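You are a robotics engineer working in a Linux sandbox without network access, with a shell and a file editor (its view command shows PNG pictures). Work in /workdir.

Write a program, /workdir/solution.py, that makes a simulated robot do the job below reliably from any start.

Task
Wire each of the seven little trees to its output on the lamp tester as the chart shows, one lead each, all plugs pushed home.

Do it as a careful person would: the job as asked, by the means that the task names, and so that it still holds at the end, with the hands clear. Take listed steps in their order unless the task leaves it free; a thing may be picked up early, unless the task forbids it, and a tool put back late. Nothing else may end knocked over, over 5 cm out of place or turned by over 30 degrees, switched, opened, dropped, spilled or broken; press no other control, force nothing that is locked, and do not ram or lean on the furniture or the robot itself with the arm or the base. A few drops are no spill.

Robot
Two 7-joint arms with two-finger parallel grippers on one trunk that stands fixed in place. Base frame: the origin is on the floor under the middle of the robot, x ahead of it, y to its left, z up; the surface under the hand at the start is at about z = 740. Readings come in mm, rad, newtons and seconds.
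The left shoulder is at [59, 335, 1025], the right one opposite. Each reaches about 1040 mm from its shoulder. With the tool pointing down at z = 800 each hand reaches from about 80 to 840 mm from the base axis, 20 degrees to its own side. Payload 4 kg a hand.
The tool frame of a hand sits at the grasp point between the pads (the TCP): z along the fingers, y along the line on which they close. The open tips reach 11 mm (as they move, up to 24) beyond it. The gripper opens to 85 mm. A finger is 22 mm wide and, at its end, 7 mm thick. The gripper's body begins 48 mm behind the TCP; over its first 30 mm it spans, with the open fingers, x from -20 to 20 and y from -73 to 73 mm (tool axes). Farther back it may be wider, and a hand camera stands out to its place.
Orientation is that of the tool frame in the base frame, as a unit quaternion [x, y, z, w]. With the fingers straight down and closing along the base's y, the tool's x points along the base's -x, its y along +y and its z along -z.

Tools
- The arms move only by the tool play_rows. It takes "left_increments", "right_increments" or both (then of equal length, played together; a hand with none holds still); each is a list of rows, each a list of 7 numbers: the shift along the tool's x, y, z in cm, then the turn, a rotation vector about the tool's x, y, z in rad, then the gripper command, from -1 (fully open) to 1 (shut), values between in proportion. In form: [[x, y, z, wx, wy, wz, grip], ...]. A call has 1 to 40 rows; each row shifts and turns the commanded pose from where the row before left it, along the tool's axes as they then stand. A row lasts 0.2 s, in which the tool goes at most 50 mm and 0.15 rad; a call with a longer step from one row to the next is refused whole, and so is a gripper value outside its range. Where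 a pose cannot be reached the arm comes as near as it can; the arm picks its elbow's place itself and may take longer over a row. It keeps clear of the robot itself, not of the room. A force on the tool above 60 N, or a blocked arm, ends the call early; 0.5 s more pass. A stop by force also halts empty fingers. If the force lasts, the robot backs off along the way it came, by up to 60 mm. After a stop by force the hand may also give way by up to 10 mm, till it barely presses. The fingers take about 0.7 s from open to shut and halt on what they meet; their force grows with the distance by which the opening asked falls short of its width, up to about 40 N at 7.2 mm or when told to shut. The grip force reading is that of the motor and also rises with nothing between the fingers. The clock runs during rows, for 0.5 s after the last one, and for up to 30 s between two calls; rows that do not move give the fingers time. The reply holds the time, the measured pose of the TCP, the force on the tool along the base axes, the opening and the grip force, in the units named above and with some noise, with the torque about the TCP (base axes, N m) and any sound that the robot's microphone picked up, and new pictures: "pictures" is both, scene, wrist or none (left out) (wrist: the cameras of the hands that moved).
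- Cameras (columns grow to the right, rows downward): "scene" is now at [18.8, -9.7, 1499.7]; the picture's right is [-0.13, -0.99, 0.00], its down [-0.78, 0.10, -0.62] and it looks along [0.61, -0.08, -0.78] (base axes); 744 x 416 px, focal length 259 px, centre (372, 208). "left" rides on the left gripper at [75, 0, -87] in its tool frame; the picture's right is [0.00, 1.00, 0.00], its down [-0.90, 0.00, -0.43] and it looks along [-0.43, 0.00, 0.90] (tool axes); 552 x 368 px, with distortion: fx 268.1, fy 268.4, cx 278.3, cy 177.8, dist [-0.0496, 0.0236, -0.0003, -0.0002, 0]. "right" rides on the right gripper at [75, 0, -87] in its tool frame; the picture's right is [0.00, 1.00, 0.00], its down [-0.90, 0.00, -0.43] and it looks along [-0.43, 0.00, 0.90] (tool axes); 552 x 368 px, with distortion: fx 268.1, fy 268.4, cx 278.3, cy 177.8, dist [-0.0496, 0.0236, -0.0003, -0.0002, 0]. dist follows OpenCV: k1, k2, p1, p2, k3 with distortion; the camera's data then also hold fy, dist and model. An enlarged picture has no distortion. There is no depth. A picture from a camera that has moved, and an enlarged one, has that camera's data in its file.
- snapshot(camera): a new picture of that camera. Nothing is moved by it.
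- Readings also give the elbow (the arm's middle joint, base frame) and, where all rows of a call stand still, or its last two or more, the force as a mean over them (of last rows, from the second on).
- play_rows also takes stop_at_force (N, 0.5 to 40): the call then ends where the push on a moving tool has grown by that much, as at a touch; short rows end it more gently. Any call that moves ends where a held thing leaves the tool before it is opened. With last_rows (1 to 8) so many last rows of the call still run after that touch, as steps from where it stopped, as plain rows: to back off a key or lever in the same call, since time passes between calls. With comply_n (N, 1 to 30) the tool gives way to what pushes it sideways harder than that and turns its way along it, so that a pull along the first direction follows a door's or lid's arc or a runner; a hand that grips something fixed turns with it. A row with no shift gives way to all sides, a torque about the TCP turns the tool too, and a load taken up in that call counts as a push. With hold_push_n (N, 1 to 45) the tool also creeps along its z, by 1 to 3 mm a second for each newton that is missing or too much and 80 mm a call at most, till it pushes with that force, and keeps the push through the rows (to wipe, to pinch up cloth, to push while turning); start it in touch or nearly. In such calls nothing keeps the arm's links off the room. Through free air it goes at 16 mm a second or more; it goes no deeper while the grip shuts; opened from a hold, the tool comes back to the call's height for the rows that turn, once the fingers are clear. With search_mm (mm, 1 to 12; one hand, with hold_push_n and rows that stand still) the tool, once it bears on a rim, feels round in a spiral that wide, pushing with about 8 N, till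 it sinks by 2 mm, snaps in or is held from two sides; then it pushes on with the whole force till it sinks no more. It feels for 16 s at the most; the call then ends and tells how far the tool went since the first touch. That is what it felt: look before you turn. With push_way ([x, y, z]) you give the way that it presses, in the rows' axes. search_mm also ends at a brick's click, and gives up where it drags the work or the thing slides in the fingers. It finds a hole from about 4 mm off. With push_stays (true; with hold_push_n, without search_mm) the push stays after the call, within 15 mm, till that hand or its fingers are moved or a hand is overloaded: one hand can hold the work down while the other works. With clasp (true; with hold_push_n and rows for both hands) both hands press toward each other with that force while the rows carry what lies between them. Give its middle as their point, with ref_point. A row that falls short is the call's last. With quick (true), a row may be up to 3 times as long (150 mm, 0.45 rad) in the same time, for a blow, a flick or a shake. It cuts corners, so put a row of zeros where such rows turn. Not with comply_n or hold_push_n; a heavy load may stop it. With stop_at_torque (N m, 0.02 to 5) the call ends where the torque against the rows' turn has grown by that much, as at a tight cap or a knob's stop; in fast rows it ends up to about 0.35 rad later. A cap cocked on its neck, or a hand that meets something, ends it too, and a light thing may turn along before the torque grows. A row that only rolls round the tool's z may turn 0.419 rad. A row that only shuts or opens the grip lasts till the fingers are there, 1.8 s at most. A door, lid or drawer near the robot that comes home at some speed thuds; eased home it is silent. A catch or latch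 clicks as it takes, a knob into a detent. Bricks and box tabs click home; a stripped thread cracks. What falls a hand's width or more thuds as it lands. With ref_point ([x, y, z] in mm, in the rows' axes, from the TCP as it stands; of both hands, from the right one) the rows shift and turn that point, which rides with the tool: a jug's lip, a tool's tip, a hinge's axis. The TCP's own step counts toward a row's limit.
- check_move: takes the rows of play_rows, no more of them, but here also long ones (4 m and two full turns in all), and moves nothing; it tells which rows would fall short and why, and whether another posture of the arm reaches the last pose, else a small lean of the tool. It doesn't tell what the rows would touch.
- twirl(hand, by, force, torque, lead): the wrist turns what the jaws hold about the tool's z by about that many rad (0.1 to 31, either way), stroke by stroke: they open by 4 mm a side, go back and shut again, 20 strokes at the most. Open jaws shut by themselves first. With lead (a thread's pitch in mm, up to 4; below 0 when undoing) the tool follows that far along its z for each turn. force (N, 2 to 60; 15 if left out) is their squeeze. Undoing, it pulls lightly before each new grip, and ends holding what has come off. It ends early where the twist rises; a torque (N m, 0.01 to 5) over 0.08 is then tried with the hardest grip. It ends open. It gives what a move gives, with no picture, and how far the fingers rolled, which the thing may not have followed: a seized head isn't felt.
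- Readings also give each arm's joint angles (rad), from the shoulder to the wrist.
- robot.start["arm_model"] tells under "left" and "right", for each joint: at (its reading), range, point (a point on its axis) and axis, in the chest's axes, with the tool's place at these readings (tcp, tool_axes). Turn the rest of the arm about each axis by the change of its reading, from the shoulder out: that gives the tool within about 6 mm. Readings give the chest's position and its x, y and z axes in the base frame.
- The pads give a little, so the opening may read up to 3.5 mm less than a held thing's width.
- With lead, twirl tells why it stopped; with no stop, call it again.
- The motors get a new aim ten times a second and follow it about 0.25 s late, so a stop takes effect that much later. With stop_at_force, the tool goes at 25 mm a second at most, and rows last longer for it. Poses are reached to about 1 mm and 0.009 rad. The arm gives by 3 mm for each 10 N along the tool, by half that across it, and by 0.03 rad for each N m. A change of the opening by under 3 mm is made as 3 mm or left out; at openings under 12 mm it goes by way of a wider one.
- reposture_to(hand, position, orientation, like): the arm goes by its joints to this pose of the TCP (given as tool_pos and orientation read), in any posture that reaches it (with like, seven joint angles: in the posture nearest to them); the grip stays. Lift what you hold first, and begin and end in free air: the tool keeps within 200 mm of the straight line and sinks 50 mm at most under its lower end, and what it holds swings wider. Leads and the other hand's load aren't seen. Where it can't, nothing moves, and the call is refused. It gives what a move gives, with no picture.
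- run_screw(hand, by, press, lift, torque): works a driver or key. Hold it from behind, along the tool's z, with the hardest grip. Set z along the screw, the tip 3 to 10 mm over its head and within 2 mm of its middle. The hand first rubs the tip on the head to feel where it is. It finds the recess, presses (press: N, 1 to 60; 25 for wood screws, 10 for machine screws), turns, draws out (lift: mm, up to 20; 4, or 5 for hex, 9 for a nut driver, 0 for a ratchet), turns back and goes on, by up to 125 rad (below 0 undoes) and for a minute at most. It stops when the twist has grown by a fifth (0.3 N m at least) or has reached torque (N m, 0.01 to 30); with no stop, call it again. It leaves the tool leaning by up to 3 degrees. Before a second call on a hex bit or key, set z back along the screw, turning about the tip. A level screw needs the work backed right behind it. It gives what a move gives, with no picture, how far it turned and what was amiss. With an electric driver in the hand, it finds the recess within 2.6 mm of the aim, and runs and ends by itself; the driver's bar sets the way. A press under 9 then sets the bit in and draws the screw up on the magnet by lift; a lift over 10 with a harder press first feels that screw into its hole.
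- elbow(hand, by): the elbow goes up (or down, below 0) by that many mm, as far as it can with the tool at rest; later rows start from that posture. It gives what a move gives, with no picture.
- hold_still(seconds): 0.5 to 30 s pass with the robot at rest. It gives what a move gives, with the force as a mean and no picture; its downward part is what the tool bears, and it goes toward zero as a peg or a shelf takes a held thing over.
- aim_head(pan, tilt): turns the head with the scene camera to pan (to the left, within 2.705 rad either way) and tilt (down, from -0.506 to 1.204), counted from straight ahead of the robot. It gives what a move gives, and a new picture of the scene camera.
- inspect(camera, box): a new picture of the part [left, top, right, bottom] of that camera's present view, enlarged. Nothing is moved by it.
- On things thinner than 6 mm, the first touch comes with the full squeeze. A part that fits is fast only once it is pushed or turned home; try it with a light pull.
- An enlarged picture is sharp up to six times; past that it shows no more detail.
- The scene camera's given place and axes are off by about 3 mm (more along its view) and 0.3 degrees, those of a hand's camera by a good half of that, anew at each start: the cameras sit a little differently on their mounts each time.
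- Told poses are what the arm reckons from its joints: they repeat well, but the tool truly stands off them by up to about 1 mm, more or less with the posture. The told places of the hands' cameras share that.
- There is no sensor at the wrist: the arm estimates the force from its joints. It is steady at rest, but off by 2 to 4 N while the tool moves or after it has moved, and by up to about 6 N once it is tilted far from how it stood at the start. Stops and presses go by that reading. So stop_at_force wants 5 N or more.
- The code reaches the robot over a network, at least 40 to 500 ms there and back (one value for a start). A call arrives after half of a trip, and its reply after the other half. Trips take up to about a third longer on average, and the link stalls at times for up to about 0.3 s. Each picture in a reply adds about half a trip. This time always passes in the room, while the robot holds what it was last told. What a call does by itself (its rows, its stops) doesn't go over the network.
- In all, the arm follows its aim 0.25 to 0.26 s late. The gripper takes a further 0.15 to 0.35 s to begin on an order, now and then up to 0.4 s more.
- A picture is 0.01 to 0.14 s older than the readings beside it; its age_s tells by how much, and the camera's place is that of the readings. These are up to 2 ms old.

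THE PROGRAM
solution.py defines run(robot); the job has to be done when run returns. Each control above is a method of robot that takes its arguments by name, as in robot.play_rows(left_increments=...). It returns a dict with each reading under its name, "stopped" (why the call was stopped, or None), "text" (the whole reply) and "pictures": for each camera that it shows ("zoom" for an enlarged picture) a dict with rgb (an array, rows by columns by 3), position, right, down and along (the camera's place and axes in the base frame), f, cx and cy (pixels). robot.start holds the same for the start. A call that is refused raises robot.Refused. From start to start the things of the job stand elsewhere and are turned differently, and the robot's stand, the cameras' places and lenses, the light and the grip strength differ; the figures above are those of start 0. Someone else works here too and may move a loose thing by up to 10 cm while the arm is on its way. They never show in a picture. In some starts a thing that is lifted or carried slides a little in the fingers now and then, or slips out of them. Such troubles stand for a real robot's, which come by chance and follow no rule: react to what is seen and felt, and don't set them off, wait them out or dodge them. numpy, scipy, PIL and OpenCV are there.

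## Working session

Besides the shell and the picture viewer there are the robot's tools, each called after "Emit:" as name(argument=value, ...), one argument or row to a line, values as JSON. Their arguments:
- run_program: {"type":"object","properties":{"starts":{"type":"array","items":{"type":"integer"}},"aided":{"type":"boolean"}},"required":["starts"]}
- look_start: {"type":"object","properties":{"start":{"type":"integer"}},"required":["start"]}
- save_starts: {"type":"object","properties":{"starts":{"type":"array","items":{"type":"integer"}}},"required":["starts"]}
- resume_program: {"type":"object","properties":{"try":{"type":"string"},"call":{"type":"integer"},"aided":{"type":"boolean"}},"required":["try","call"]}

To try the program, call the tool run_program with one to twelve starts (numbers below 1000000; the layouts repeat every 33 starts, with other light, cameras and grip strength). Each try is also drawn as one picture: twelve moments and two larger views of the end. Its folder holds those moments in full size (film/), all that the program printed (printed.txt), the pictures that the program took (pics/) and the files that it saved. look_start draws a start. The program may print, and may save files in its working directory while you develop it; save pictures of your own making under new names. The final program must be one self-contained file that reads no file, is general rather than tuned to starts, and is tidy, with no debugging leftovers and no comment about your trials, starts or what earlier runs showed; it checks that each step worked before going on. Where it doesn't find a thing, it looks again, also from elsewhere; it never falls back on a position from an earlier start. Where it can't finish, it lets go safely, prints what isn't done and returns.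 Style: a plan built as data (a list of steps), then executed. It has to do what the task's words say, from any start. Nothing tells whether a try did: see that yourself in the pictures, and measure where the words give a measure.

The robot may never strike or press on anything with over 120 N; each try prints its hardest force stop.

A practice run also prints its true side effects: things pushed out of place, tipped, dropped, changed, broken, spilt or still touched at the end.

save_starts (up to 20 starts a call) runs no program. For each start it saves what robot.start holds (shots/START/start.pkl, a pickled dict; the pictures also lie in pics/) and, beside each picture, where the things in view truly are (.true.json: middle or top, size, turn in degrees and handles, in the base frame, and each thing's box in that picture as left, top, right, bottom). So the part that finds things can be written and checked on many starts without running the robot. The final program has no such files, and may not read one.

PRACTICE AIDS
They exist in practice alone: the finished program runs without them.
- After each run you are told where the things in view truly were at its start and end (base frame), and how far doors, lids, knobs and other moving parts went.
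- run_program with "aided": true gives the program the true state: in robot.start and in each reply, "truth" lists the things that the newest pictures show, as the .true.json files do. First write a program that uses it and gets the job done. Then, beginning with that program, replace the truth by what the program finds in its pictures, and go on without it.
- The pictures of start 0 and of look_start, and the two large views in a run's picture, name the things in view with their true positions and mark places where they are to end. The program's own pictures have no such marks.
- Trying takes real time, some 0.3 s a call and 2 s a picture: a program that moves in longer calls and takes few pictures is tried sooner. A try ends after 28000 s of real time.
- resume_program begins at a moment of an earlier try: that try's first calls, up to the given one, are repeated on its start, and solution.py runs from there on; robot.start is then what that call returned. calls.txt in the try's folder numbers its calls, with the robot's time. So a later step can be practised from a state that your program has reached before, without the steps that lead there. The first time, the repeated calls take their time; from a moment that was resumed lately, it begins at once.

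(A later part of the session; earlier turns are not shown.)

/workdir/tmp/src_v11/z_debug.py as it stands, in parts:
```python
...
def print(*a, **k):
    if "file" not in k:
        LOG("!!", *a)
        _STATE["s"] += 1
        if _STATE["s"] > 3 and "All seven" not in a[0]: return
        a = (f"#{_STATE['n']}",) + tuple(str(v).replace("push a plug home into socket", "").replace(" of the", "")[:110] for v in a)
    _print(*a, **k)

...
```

View /workdir/runs/050_start106/film.png

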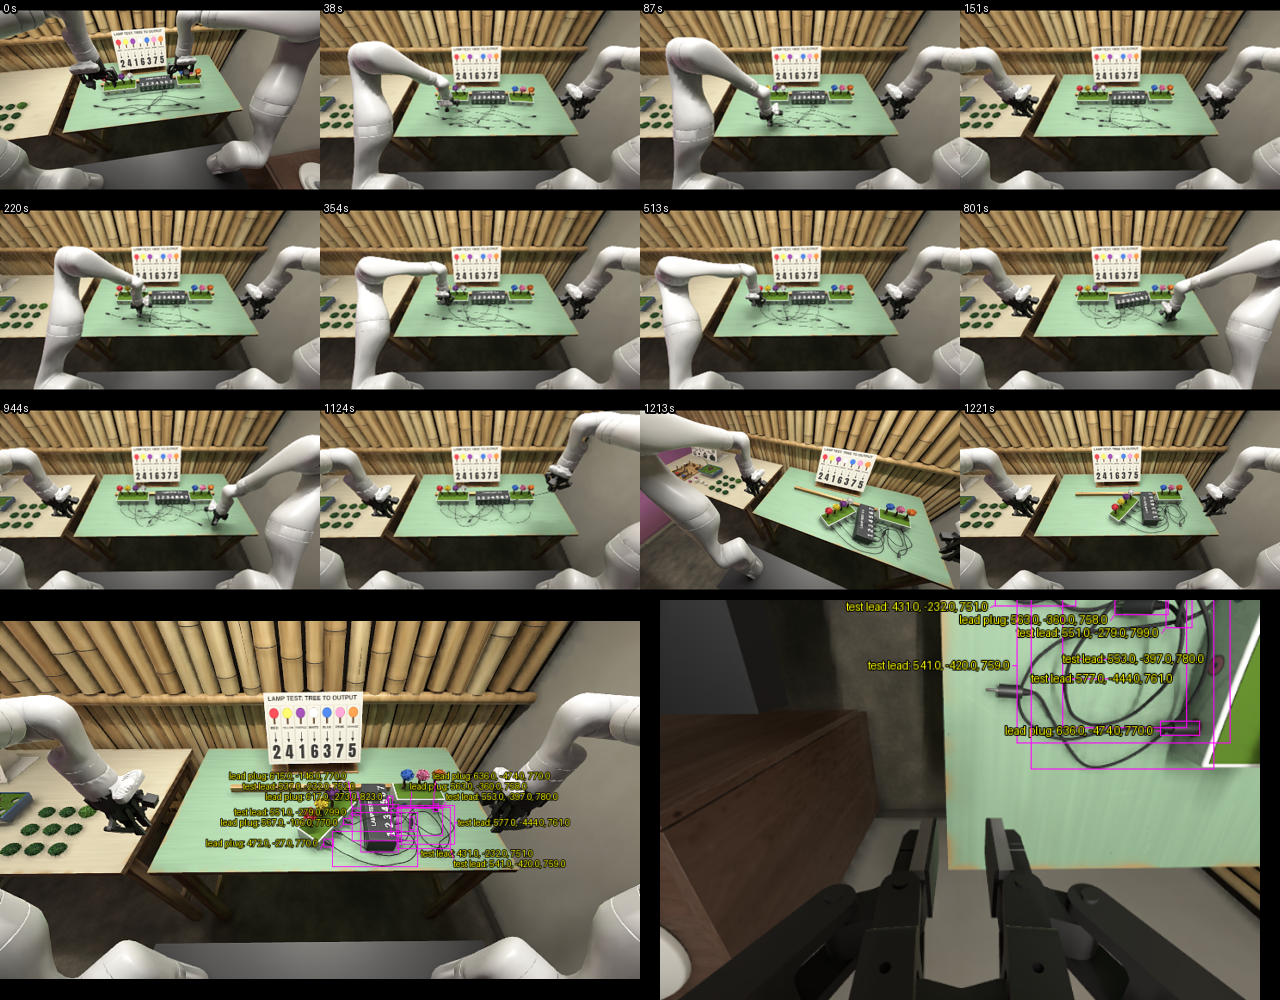

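View /workdir/tmp/m.png

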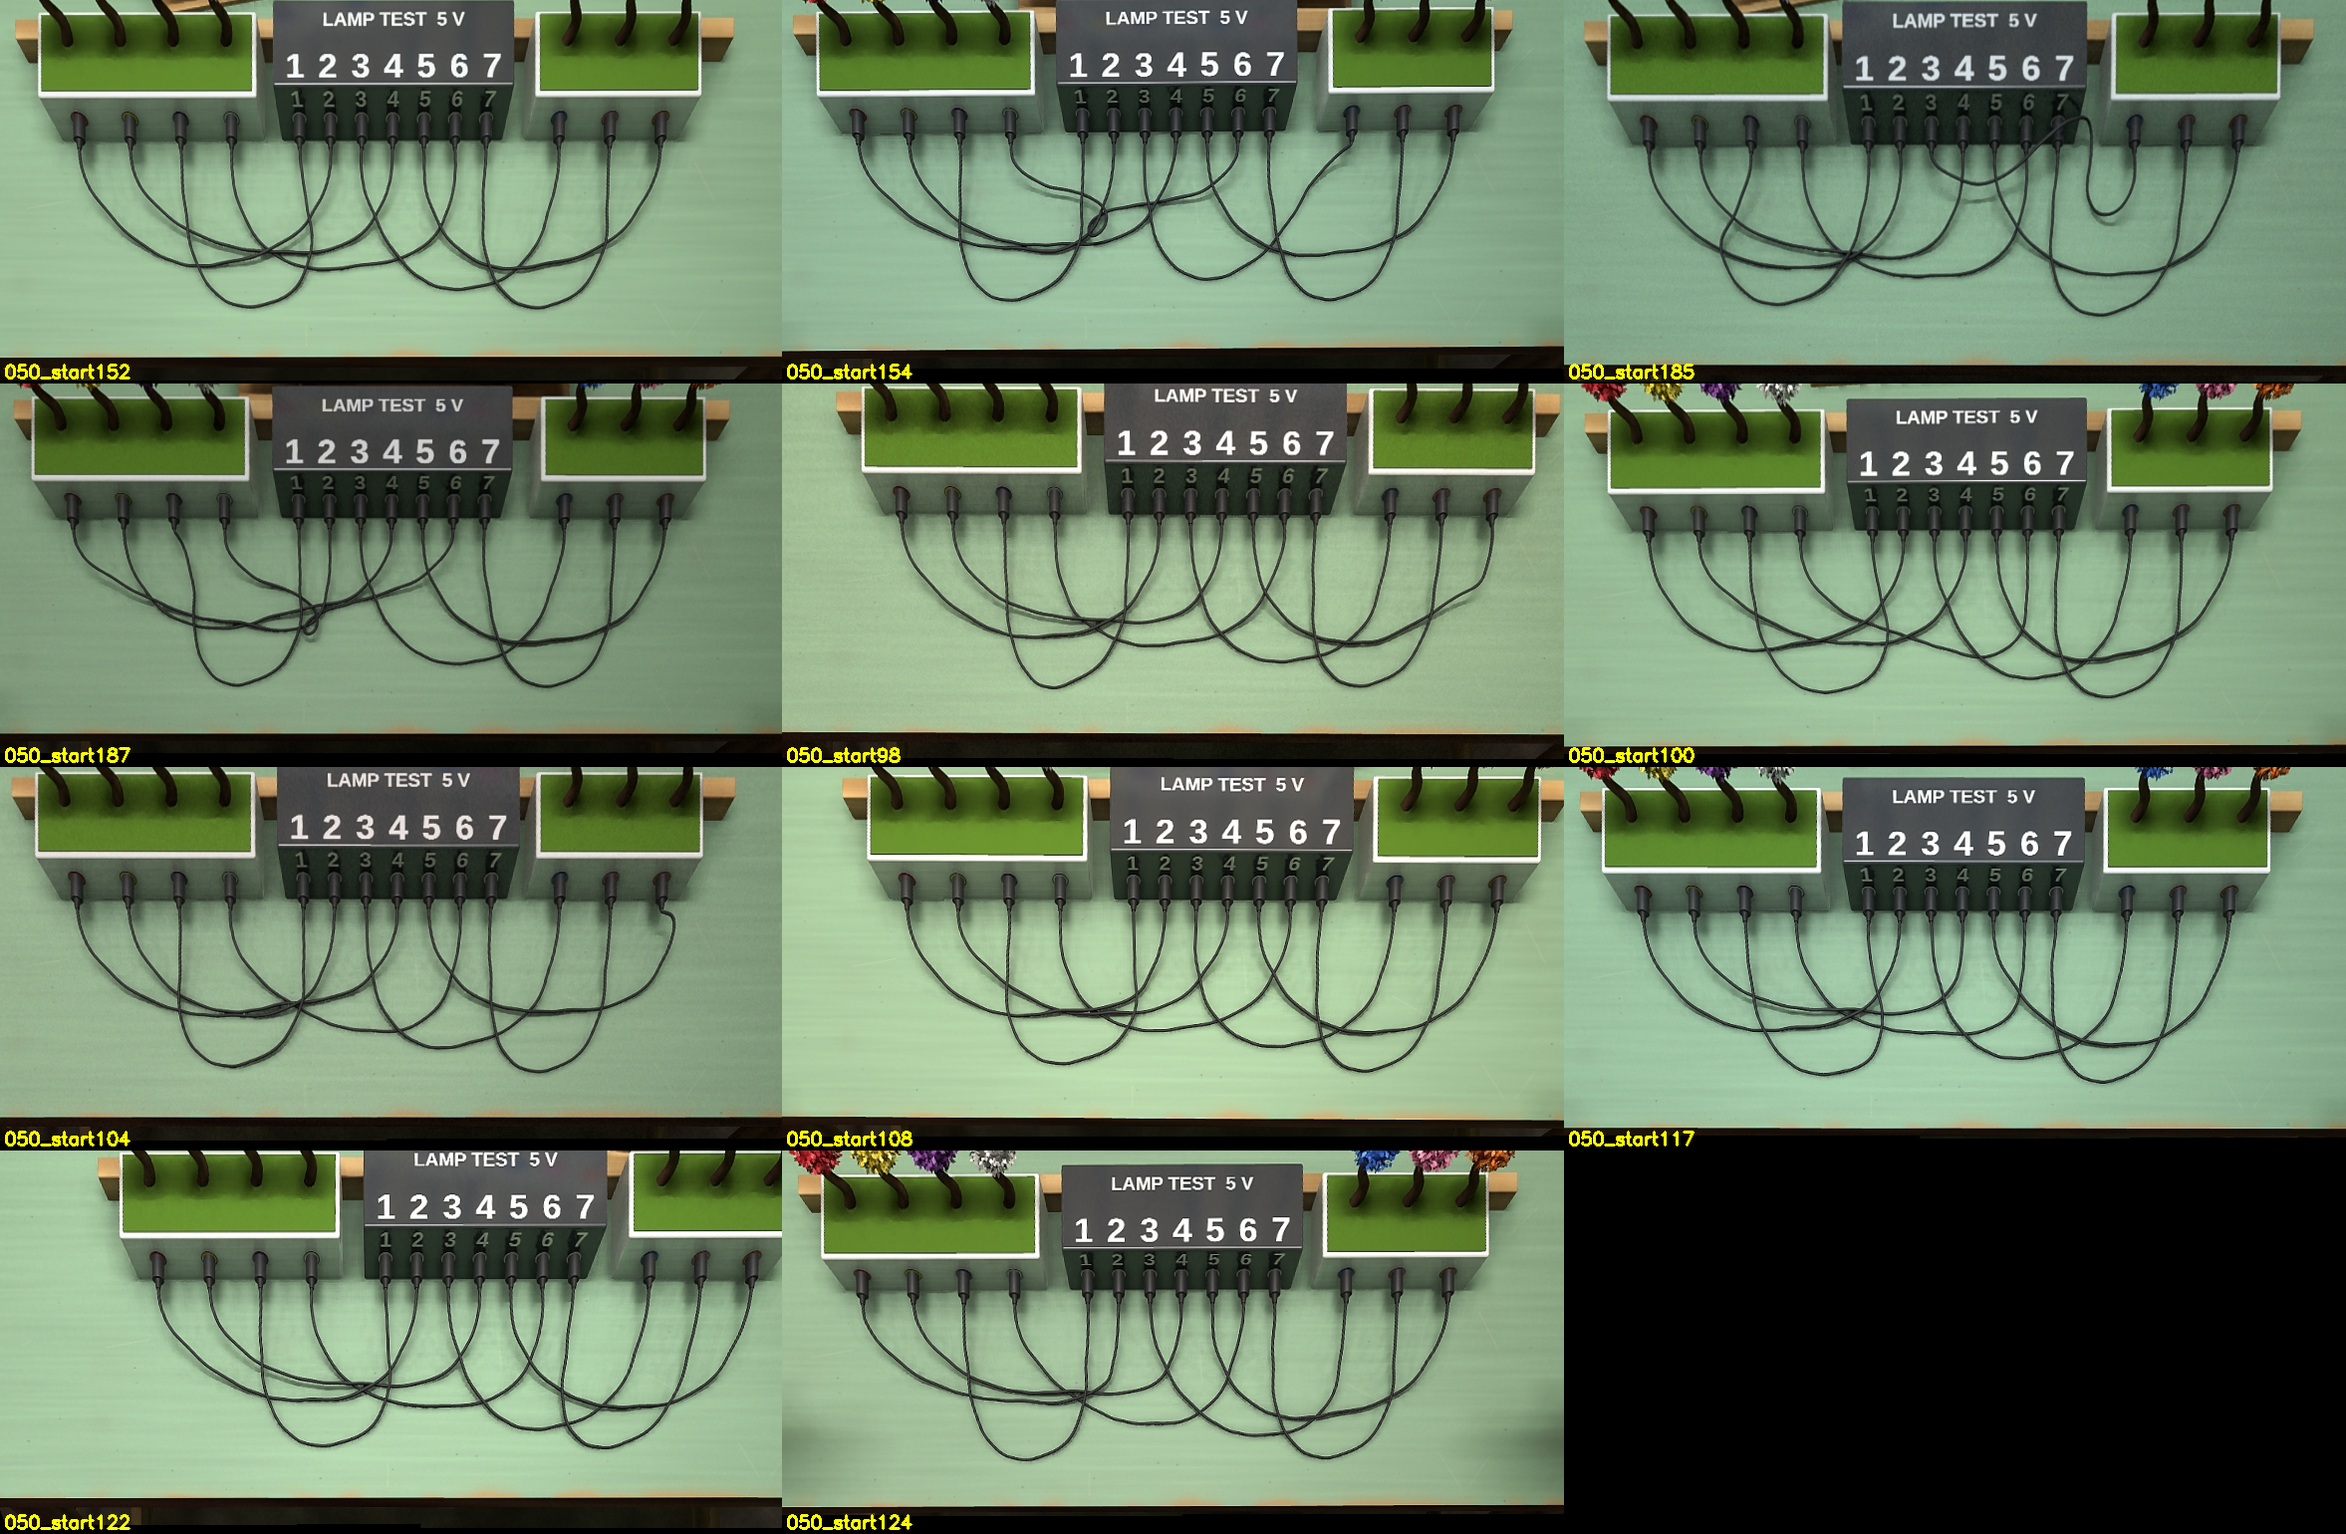

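```bash
cd /workdir && cat runs/050_start106/printed.txt | head -60; tail -40 runs/050_start106/calls.txt | cut -c1-220; cat tmp/endpics.py; ls runs/050_start185 runs/050_start185/film
```

```text
push a plug home into socket 5 of the tester: the lead is caught or has slipped
push a plug home into socket 5 of the tester: the lead is caught or has slipped
push a plug home into socket 5 of the tester: the lead is caught or has slipped
push a plug home into socket 7 of the tester: the lead is caught or has slipped
push a plug home into socket 7 of the tester: the right hand was stopped: stopped in row 2 (right hand): the force on the tool passed its limit at 60 N (the readings are from after the stop); the commanded pose is now the measured one
look at the table: the tester is not to be seen
look at the table: the tester is not to be seen
look at the table: the tester is not to be seen
look at the table: the tester is not to be seen
look at the table: the tester is not to be seen
Not done: push a plug home into socket 7 of the tester
Not done: push a plug home into socket 2 of the short trough
444 1129.3 s play_rows
445 1131.1 s play_rows
446 1132.5 s play_rows
447 1134.7 s play_rows
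448 1136.4 s play_rows
449 1136.6 s inspect
450 1137.0 s inspect
451 1143.5 s play_rows
452 1145.4 s play_rows
453 1147.1 s play_rows
454 1148.4 s play_rows
455 1150.1 s play_rows
456 1152.0 s play_rows
457 1159.7 s play_rows
458 1168.5 s play_rows
459 1177.4 s play_rows
460 1180.9 s play_rows
461 1187.2 s play_rows
462 1191.3 s play_rows
463 1192.3 s play_rows
464 1194.0 s play_rows
465 1195.2 s play_rows
466 1196.8 s play_rows
467 1198.7 s play_rows
468 1202.2 s play_rows
469 1202.4 s inspect
470 1202.8 s inspect
471 1205.7 s aim_head
472 1206.0 s inspect
473 1206.4 s inspect
474 1209.4 s aim_head
475 1209.7 s inspect
476 1210.0 s inspect
477 1212.7 s aim_head
478 1213.1 s inspect
479 1213.4 s inspect
480 1216.7 s aim_head
481 1217.0 s inspect
482 1217.4 s inspect
483 1220.3 s aim_head
import sys,glob,json,cv2,numpy as np,importlib.util
spec=importlib.util.spec_from_file_location('sol','/workdir/tmp/final_v10.py'); sol=importlib.util.module_from_spec(spec); sys.modules['sol']=sol; spec.loader.exec_module(sol)
ims=[]
for d in sys.argv[2:]:
    fs=sorted(glob.glob(f'/workdir/runs/{d}/pics/*zoom*.png'))[-2:]
    cams=[]
    for f in fs:
        c=json.load(open(f[:-4]+'.json')); c['rgb']=cv2.imread(f); cams.append(c)
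    c=cams[0]; eye=np.array(c['position']); al=np.array(c['along'])
    h,w=c['rgb'].shape[:2]
    ray=al+np.array(c['down'])*(h*.42-c['cy'])/c['f']
    x=(eye+ray*(747-eye[2])/ray[2])[0]
    v=sol.View.level(cams,np.array([x,-20,747.]),0.0,(-250,230),(-490,490),1.25)
    im=np.ascontiguousarray(v.rgb.clip(0,255).astype(np.uint8)); cv2.putText(im,d,(4,im.shape[0]-6),0,.6,(0,255,255),2); ims.append(im)
cols=int(sys.argv[1])
while len(ims)%cols: ims.append(ims[0]*0)
cv2.imwrite('/workdir/tmp/m.png',np.vstack([np.hstack(ims[r:r+cols]) for r in range(0,len(ims),cols)]))
runs/050_start185:
calls.txt
film
film.png
pics
printed.txt
solution.py

runs/050_start185/film:
00_0s.png
01_33s.png
02_61s.png
03_99s.png
04_164s.png
05_207s.png
06_309s.png
07_395s.png
08_552s.png
09_774s.png
10_862s.png
11_971s.png
```

```bash
cd /workdir && sed -e 's/(-250,230),(-490,490),1.25)/(-190,150),(-520,440),0.8)/' -e 's#tmp/m.png#tmp/m2.png#' tmp/endpics.py > tmp/endpics2.py && python tmp/endpics2.py 2 050_start{154,185,187,122}
```

```text
(no output)
```

View /workdir/tmp/m2.png

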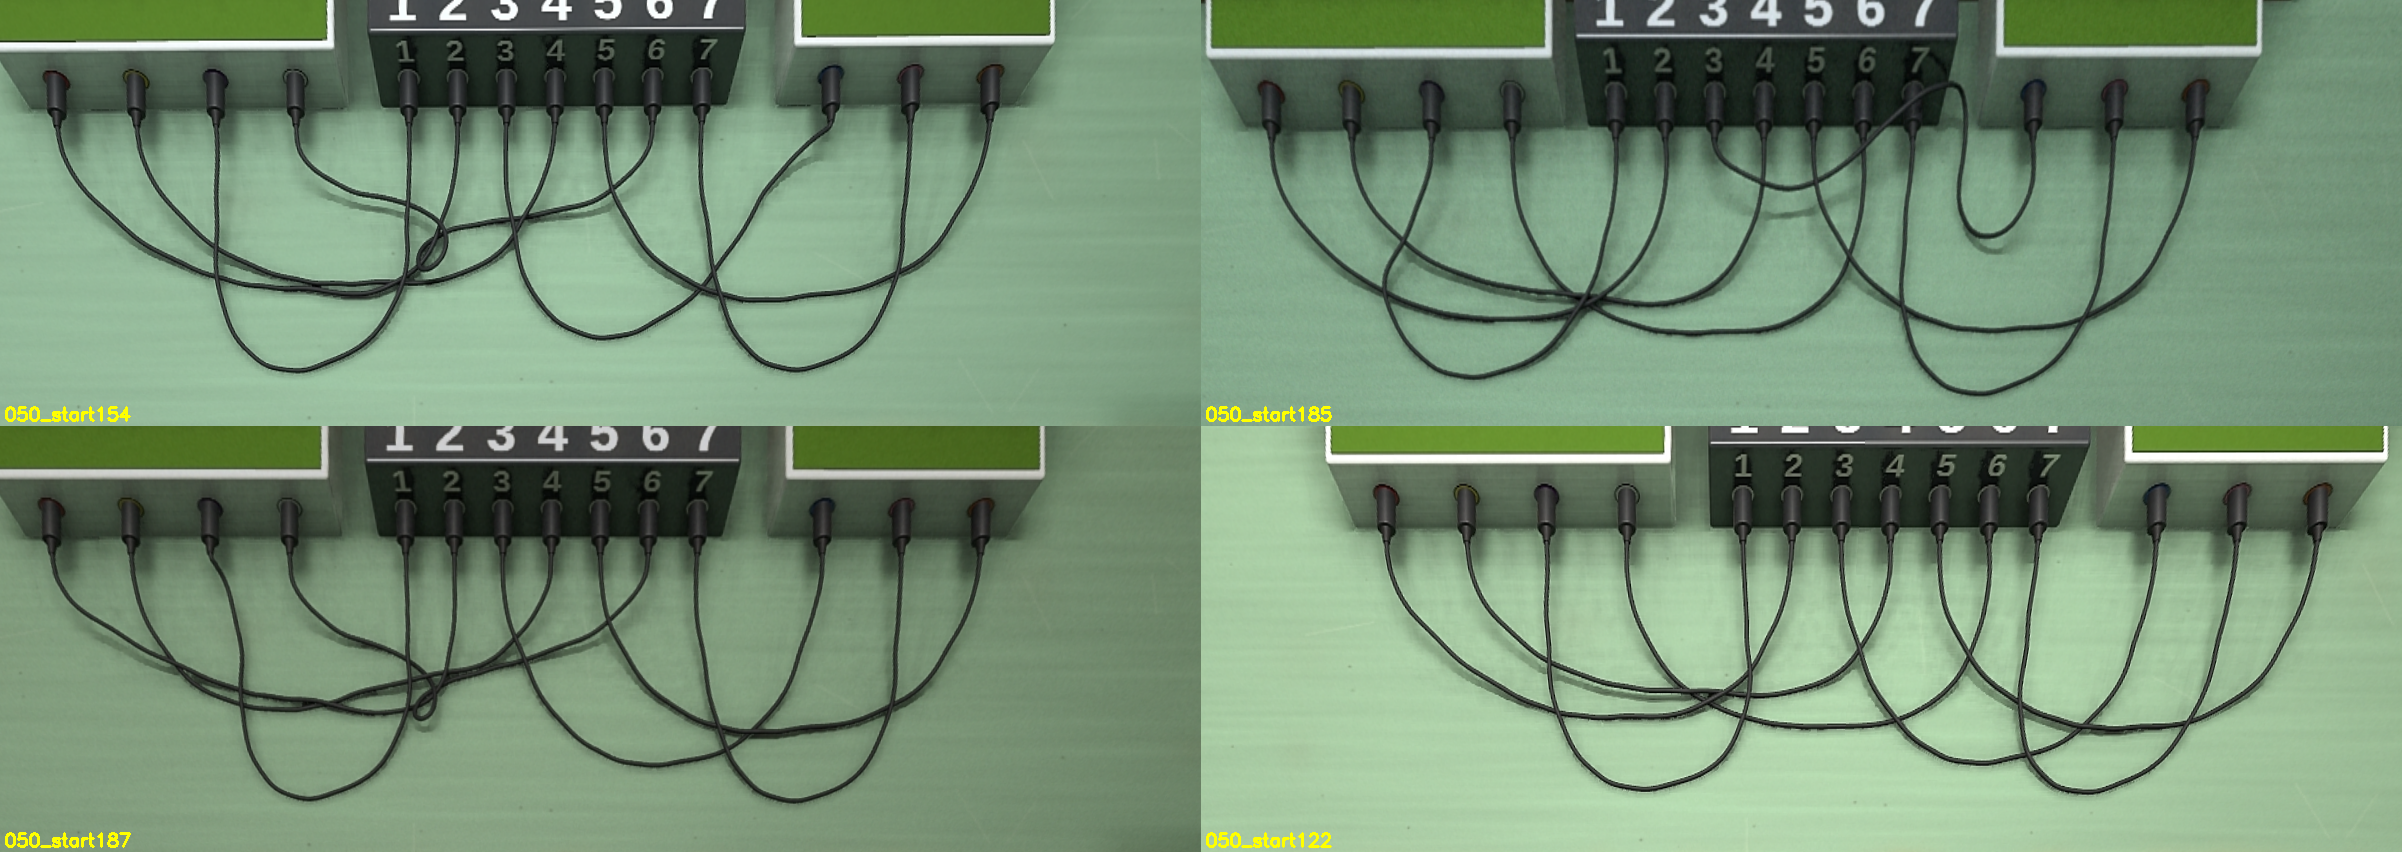

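```bash
cd /workdir && sed -e 's/(-250,230),(-490,490),1.25)/(-130,40),(-30,380),0.22)/' -e 's#tmp/m.png#tmp/m3.png#' tmp/endpics.py > tmp/endpics3.py && python tmp/endpics3.py 1 050_start{154,187} && ls runs/050_start106/film runs/050_start106/pics | tail -40 && python - <<'E'
import glob,cv2,numpy as np
fs=sorted(glob.glob('/workdir/runs/050_start106/pics/*zoom*.png'))
print(len(fs)); print(fs[-20:])
E
sed -n 405,470p runs/050_start106/calls.txt | grep -v play_rows
```

```text
486_zoom.json
486_zoom.png
487_right.json
487_right.png
502_zoom.json
502_zoom.png
503_zoom.json
503_zoom.png
504_right.json
504_right.png
523_zoom.json
523_zoom.png
524_zoom.json
524_zoom.png
525_scene.json
525_scene.png
526_zoom.json
526_zoom.png
527_zoom.json
527_zoom.png
528_scene.json
528_scene.png
529_zoom.json
529_zoom.png
530_zoom.json
530_zoom.png
531_scene.json
531_scene.png
532_zoom.json
532_zoom.png
533_zoom.json
533_zoom.png
534_scene.json
534_scene.png
535_zoom.json
535_zoom.png
536_zoom.json
536_zoom.png
537_scene.json
537_scene.png
71
['/workdir/runs/050_start106/pics/421_zoom.png', '/workdir/runs/050_start106/pics/422_zoom.png', '/workdir/runs/050_start106/pics/438_zoom.png', '/workdir/runs/050_start106/pics/439_zoom.png', '/workdir/runs/050_start106/pics/463_zoom.png', '/workdir/runs/050_start106/pics/464_zoom.png', '/workdir/runs/050_start106/pics/485_zoom.png', '/workdir/runs/050_start106/pics/486_zoom.png', '/workdir/runs/050_start106/pics/502_zoom.png', '/workdir/runs/050_start106/pics/503_zoom.png', '/workdir/runs/050_start106/pics/523_zoom.png', '/workdir/runs/050_start106/pics/524_zoom.png', '/workdir/runs/050_start106/pics/526_zoom.png', '/workdir/runs/050_start106/pics/527_zoom.png', '/workdir/runs/050_start106/pics/529_zoom.png', '/workdir/runs/050_start106/pics/530_zoom.png',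 '/workdir/runs/050_start106/pics/532_zoom.png', '/workdir/runs/050_start106/pics/533_zoom.png', '/workdir/runs/050_start106/pics/535_zoom.png', '/workdir/runs/050_start106/pics/536_zoom.png']
412 1054.2 s inspect
413 1054.5 s inspect
433 1099.4 s inspect
434 1099.7 s inspect
449 1136.6 s inspect
450 1137.0 s inspect
469 1202.4 s inspect
470 1202.8 s inspect
```

View /workdir/tmp/m3.png

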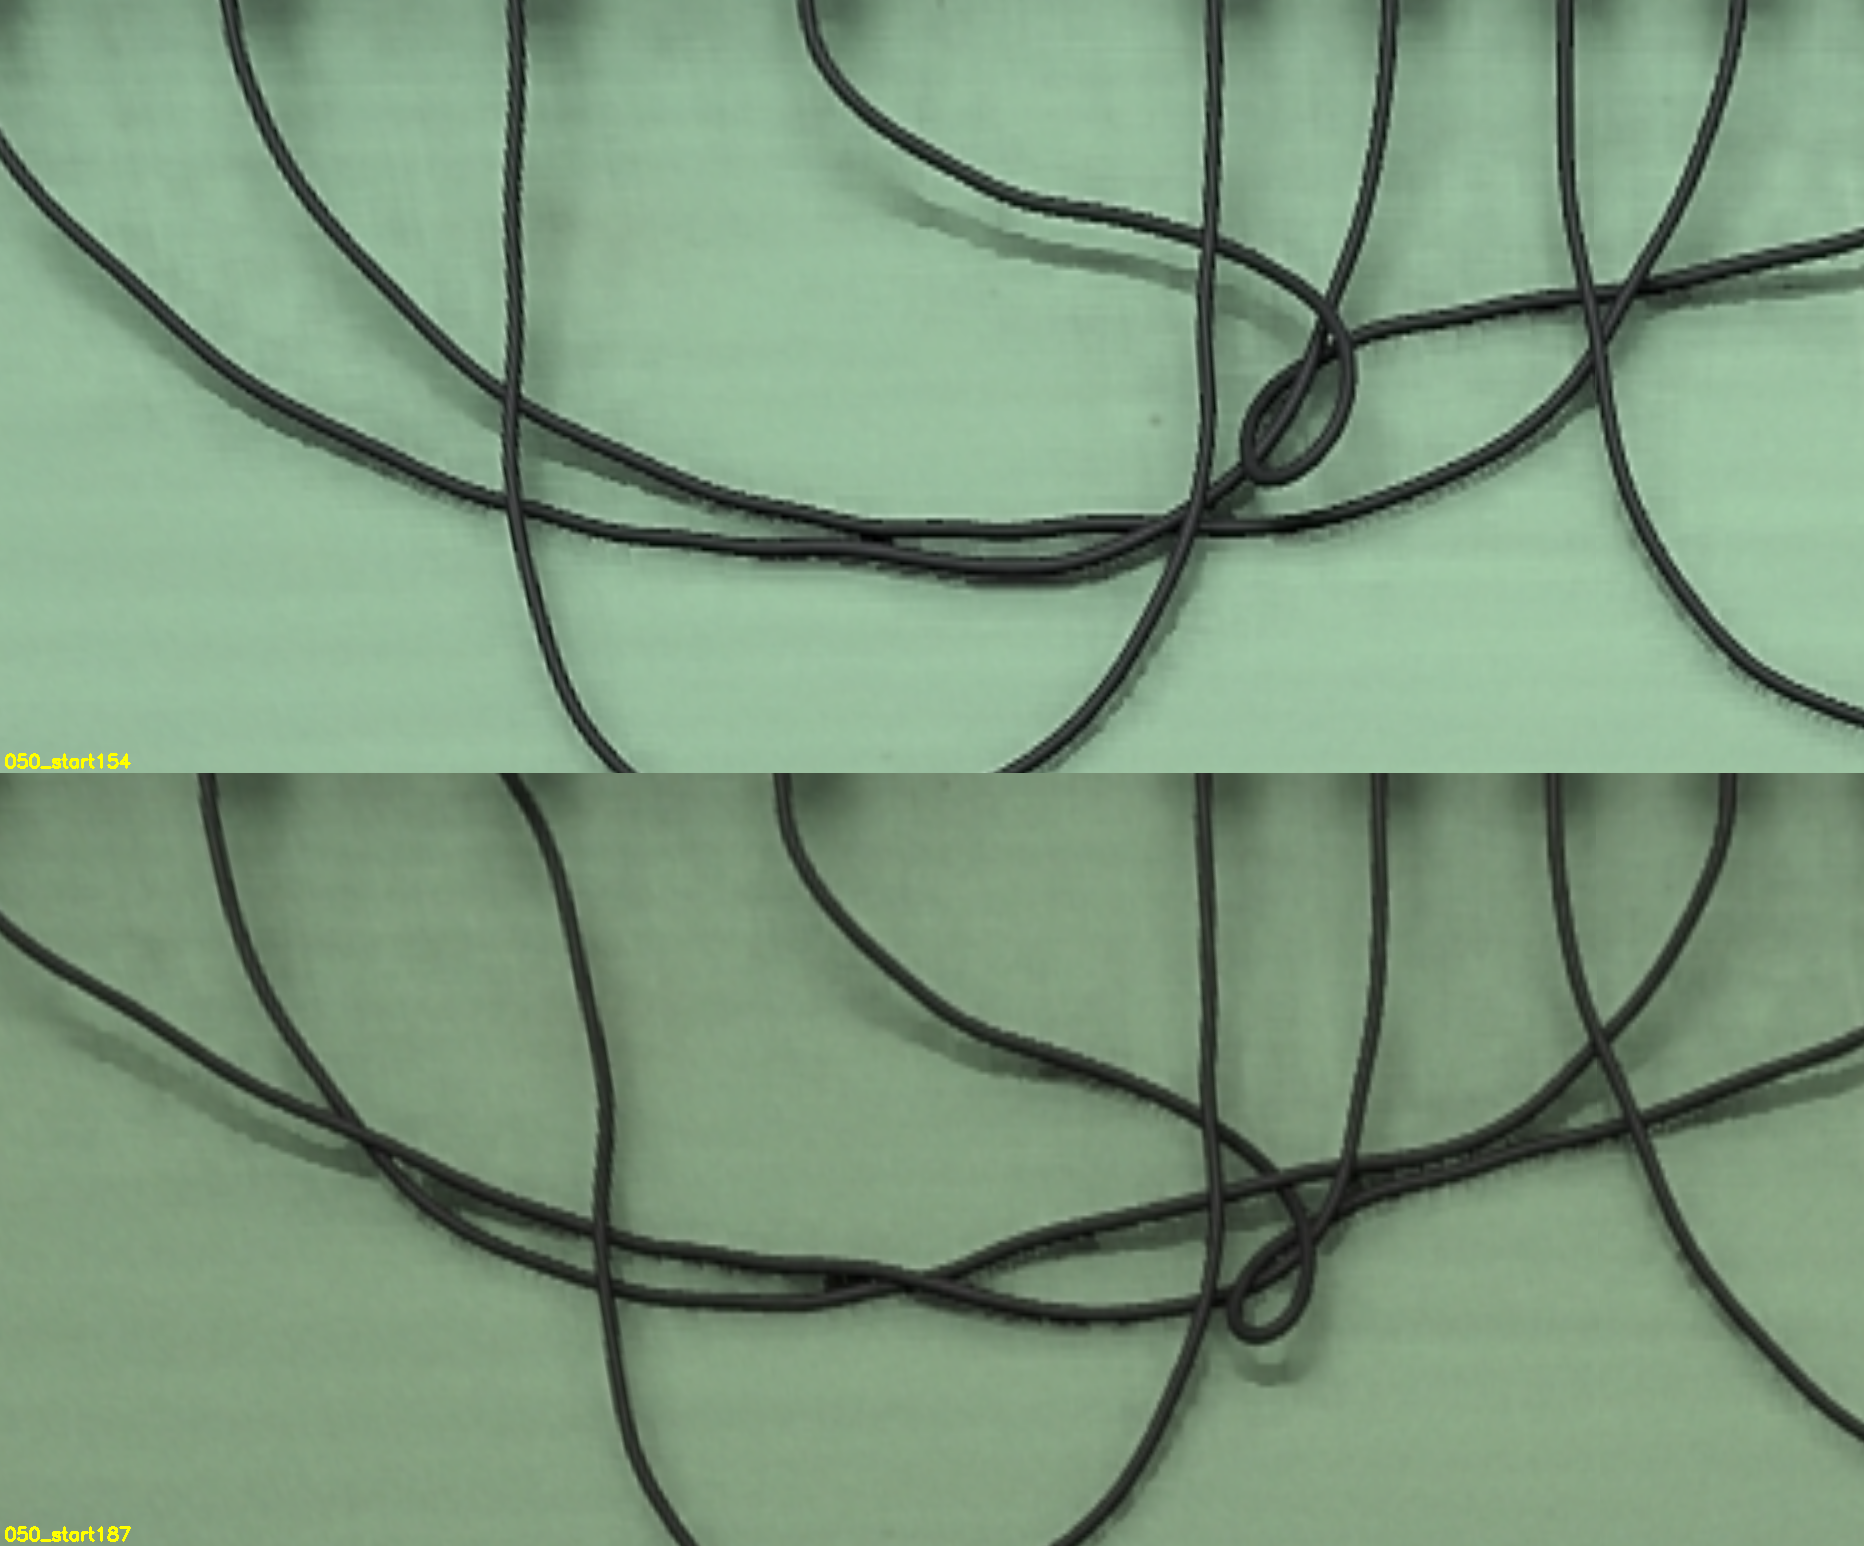

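```bash
cd /workdir && python - <<'E'
import cv2,numpy as np
p='/workdir/runs/050_start106/pics/'
names=['464_zoom','486_zoom','503_zoom','524_zoom','487_right','504_right']
ims=[]
for n in names:
    im=cv2.imread(p+n+'.png'); im=cv2.resize(im,(800,int(800*im.shape[0]/im.shape[1])))
    c=np.zeros((620,800,3),np.uint8); c[:min(620,im.shape[0])]=im[:620]
    cv2.putText(c,n,(5,20),0,.7,(0,255,255),2); ims.append(c)
cv2.imwrite('/workdir/tmp/m4.png',np.vstack([np.hstack(ims[i:i+2]) for i in (0,2,4)]))
E
ls runs/050_start106/film; python -m py_compile solution.py && grep -nE "open\(|imwrite|np\.load|pickle|truth" solution.py
```

```text
00_0s.png
01_38s.png
02_87s.png
03_151s.png
04_220s.png
05_354s.png
06_513s.png
07_801s.png
08_944s.png
09_1124s.png
10_1213s.png
11_1221s.png
```

View /workdir/tmp/m4.png

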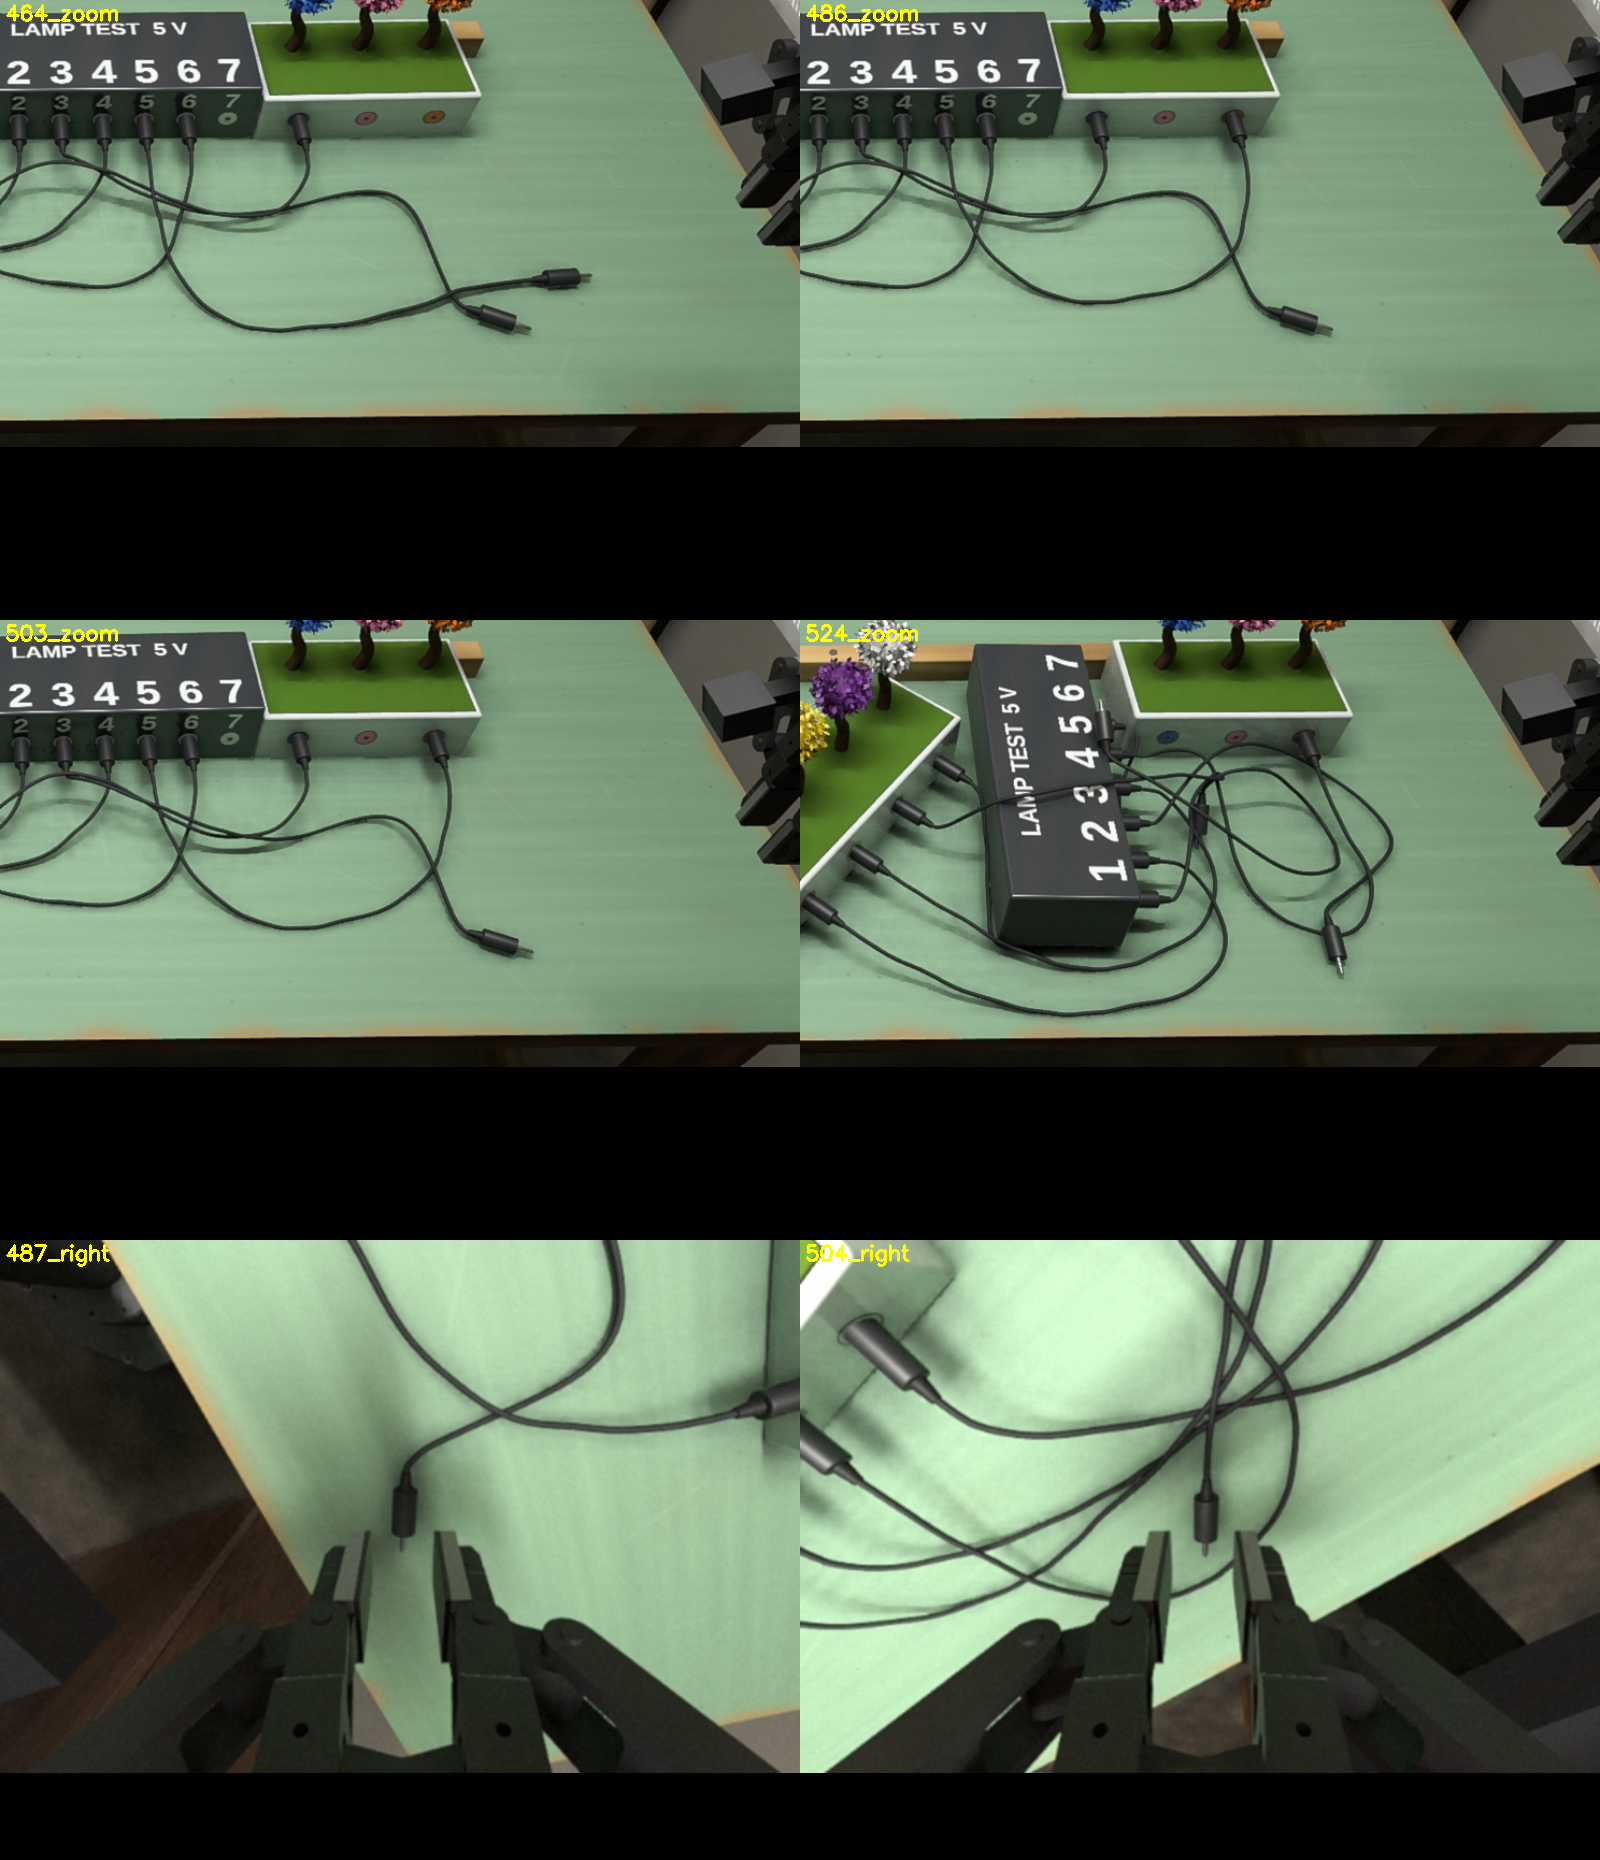

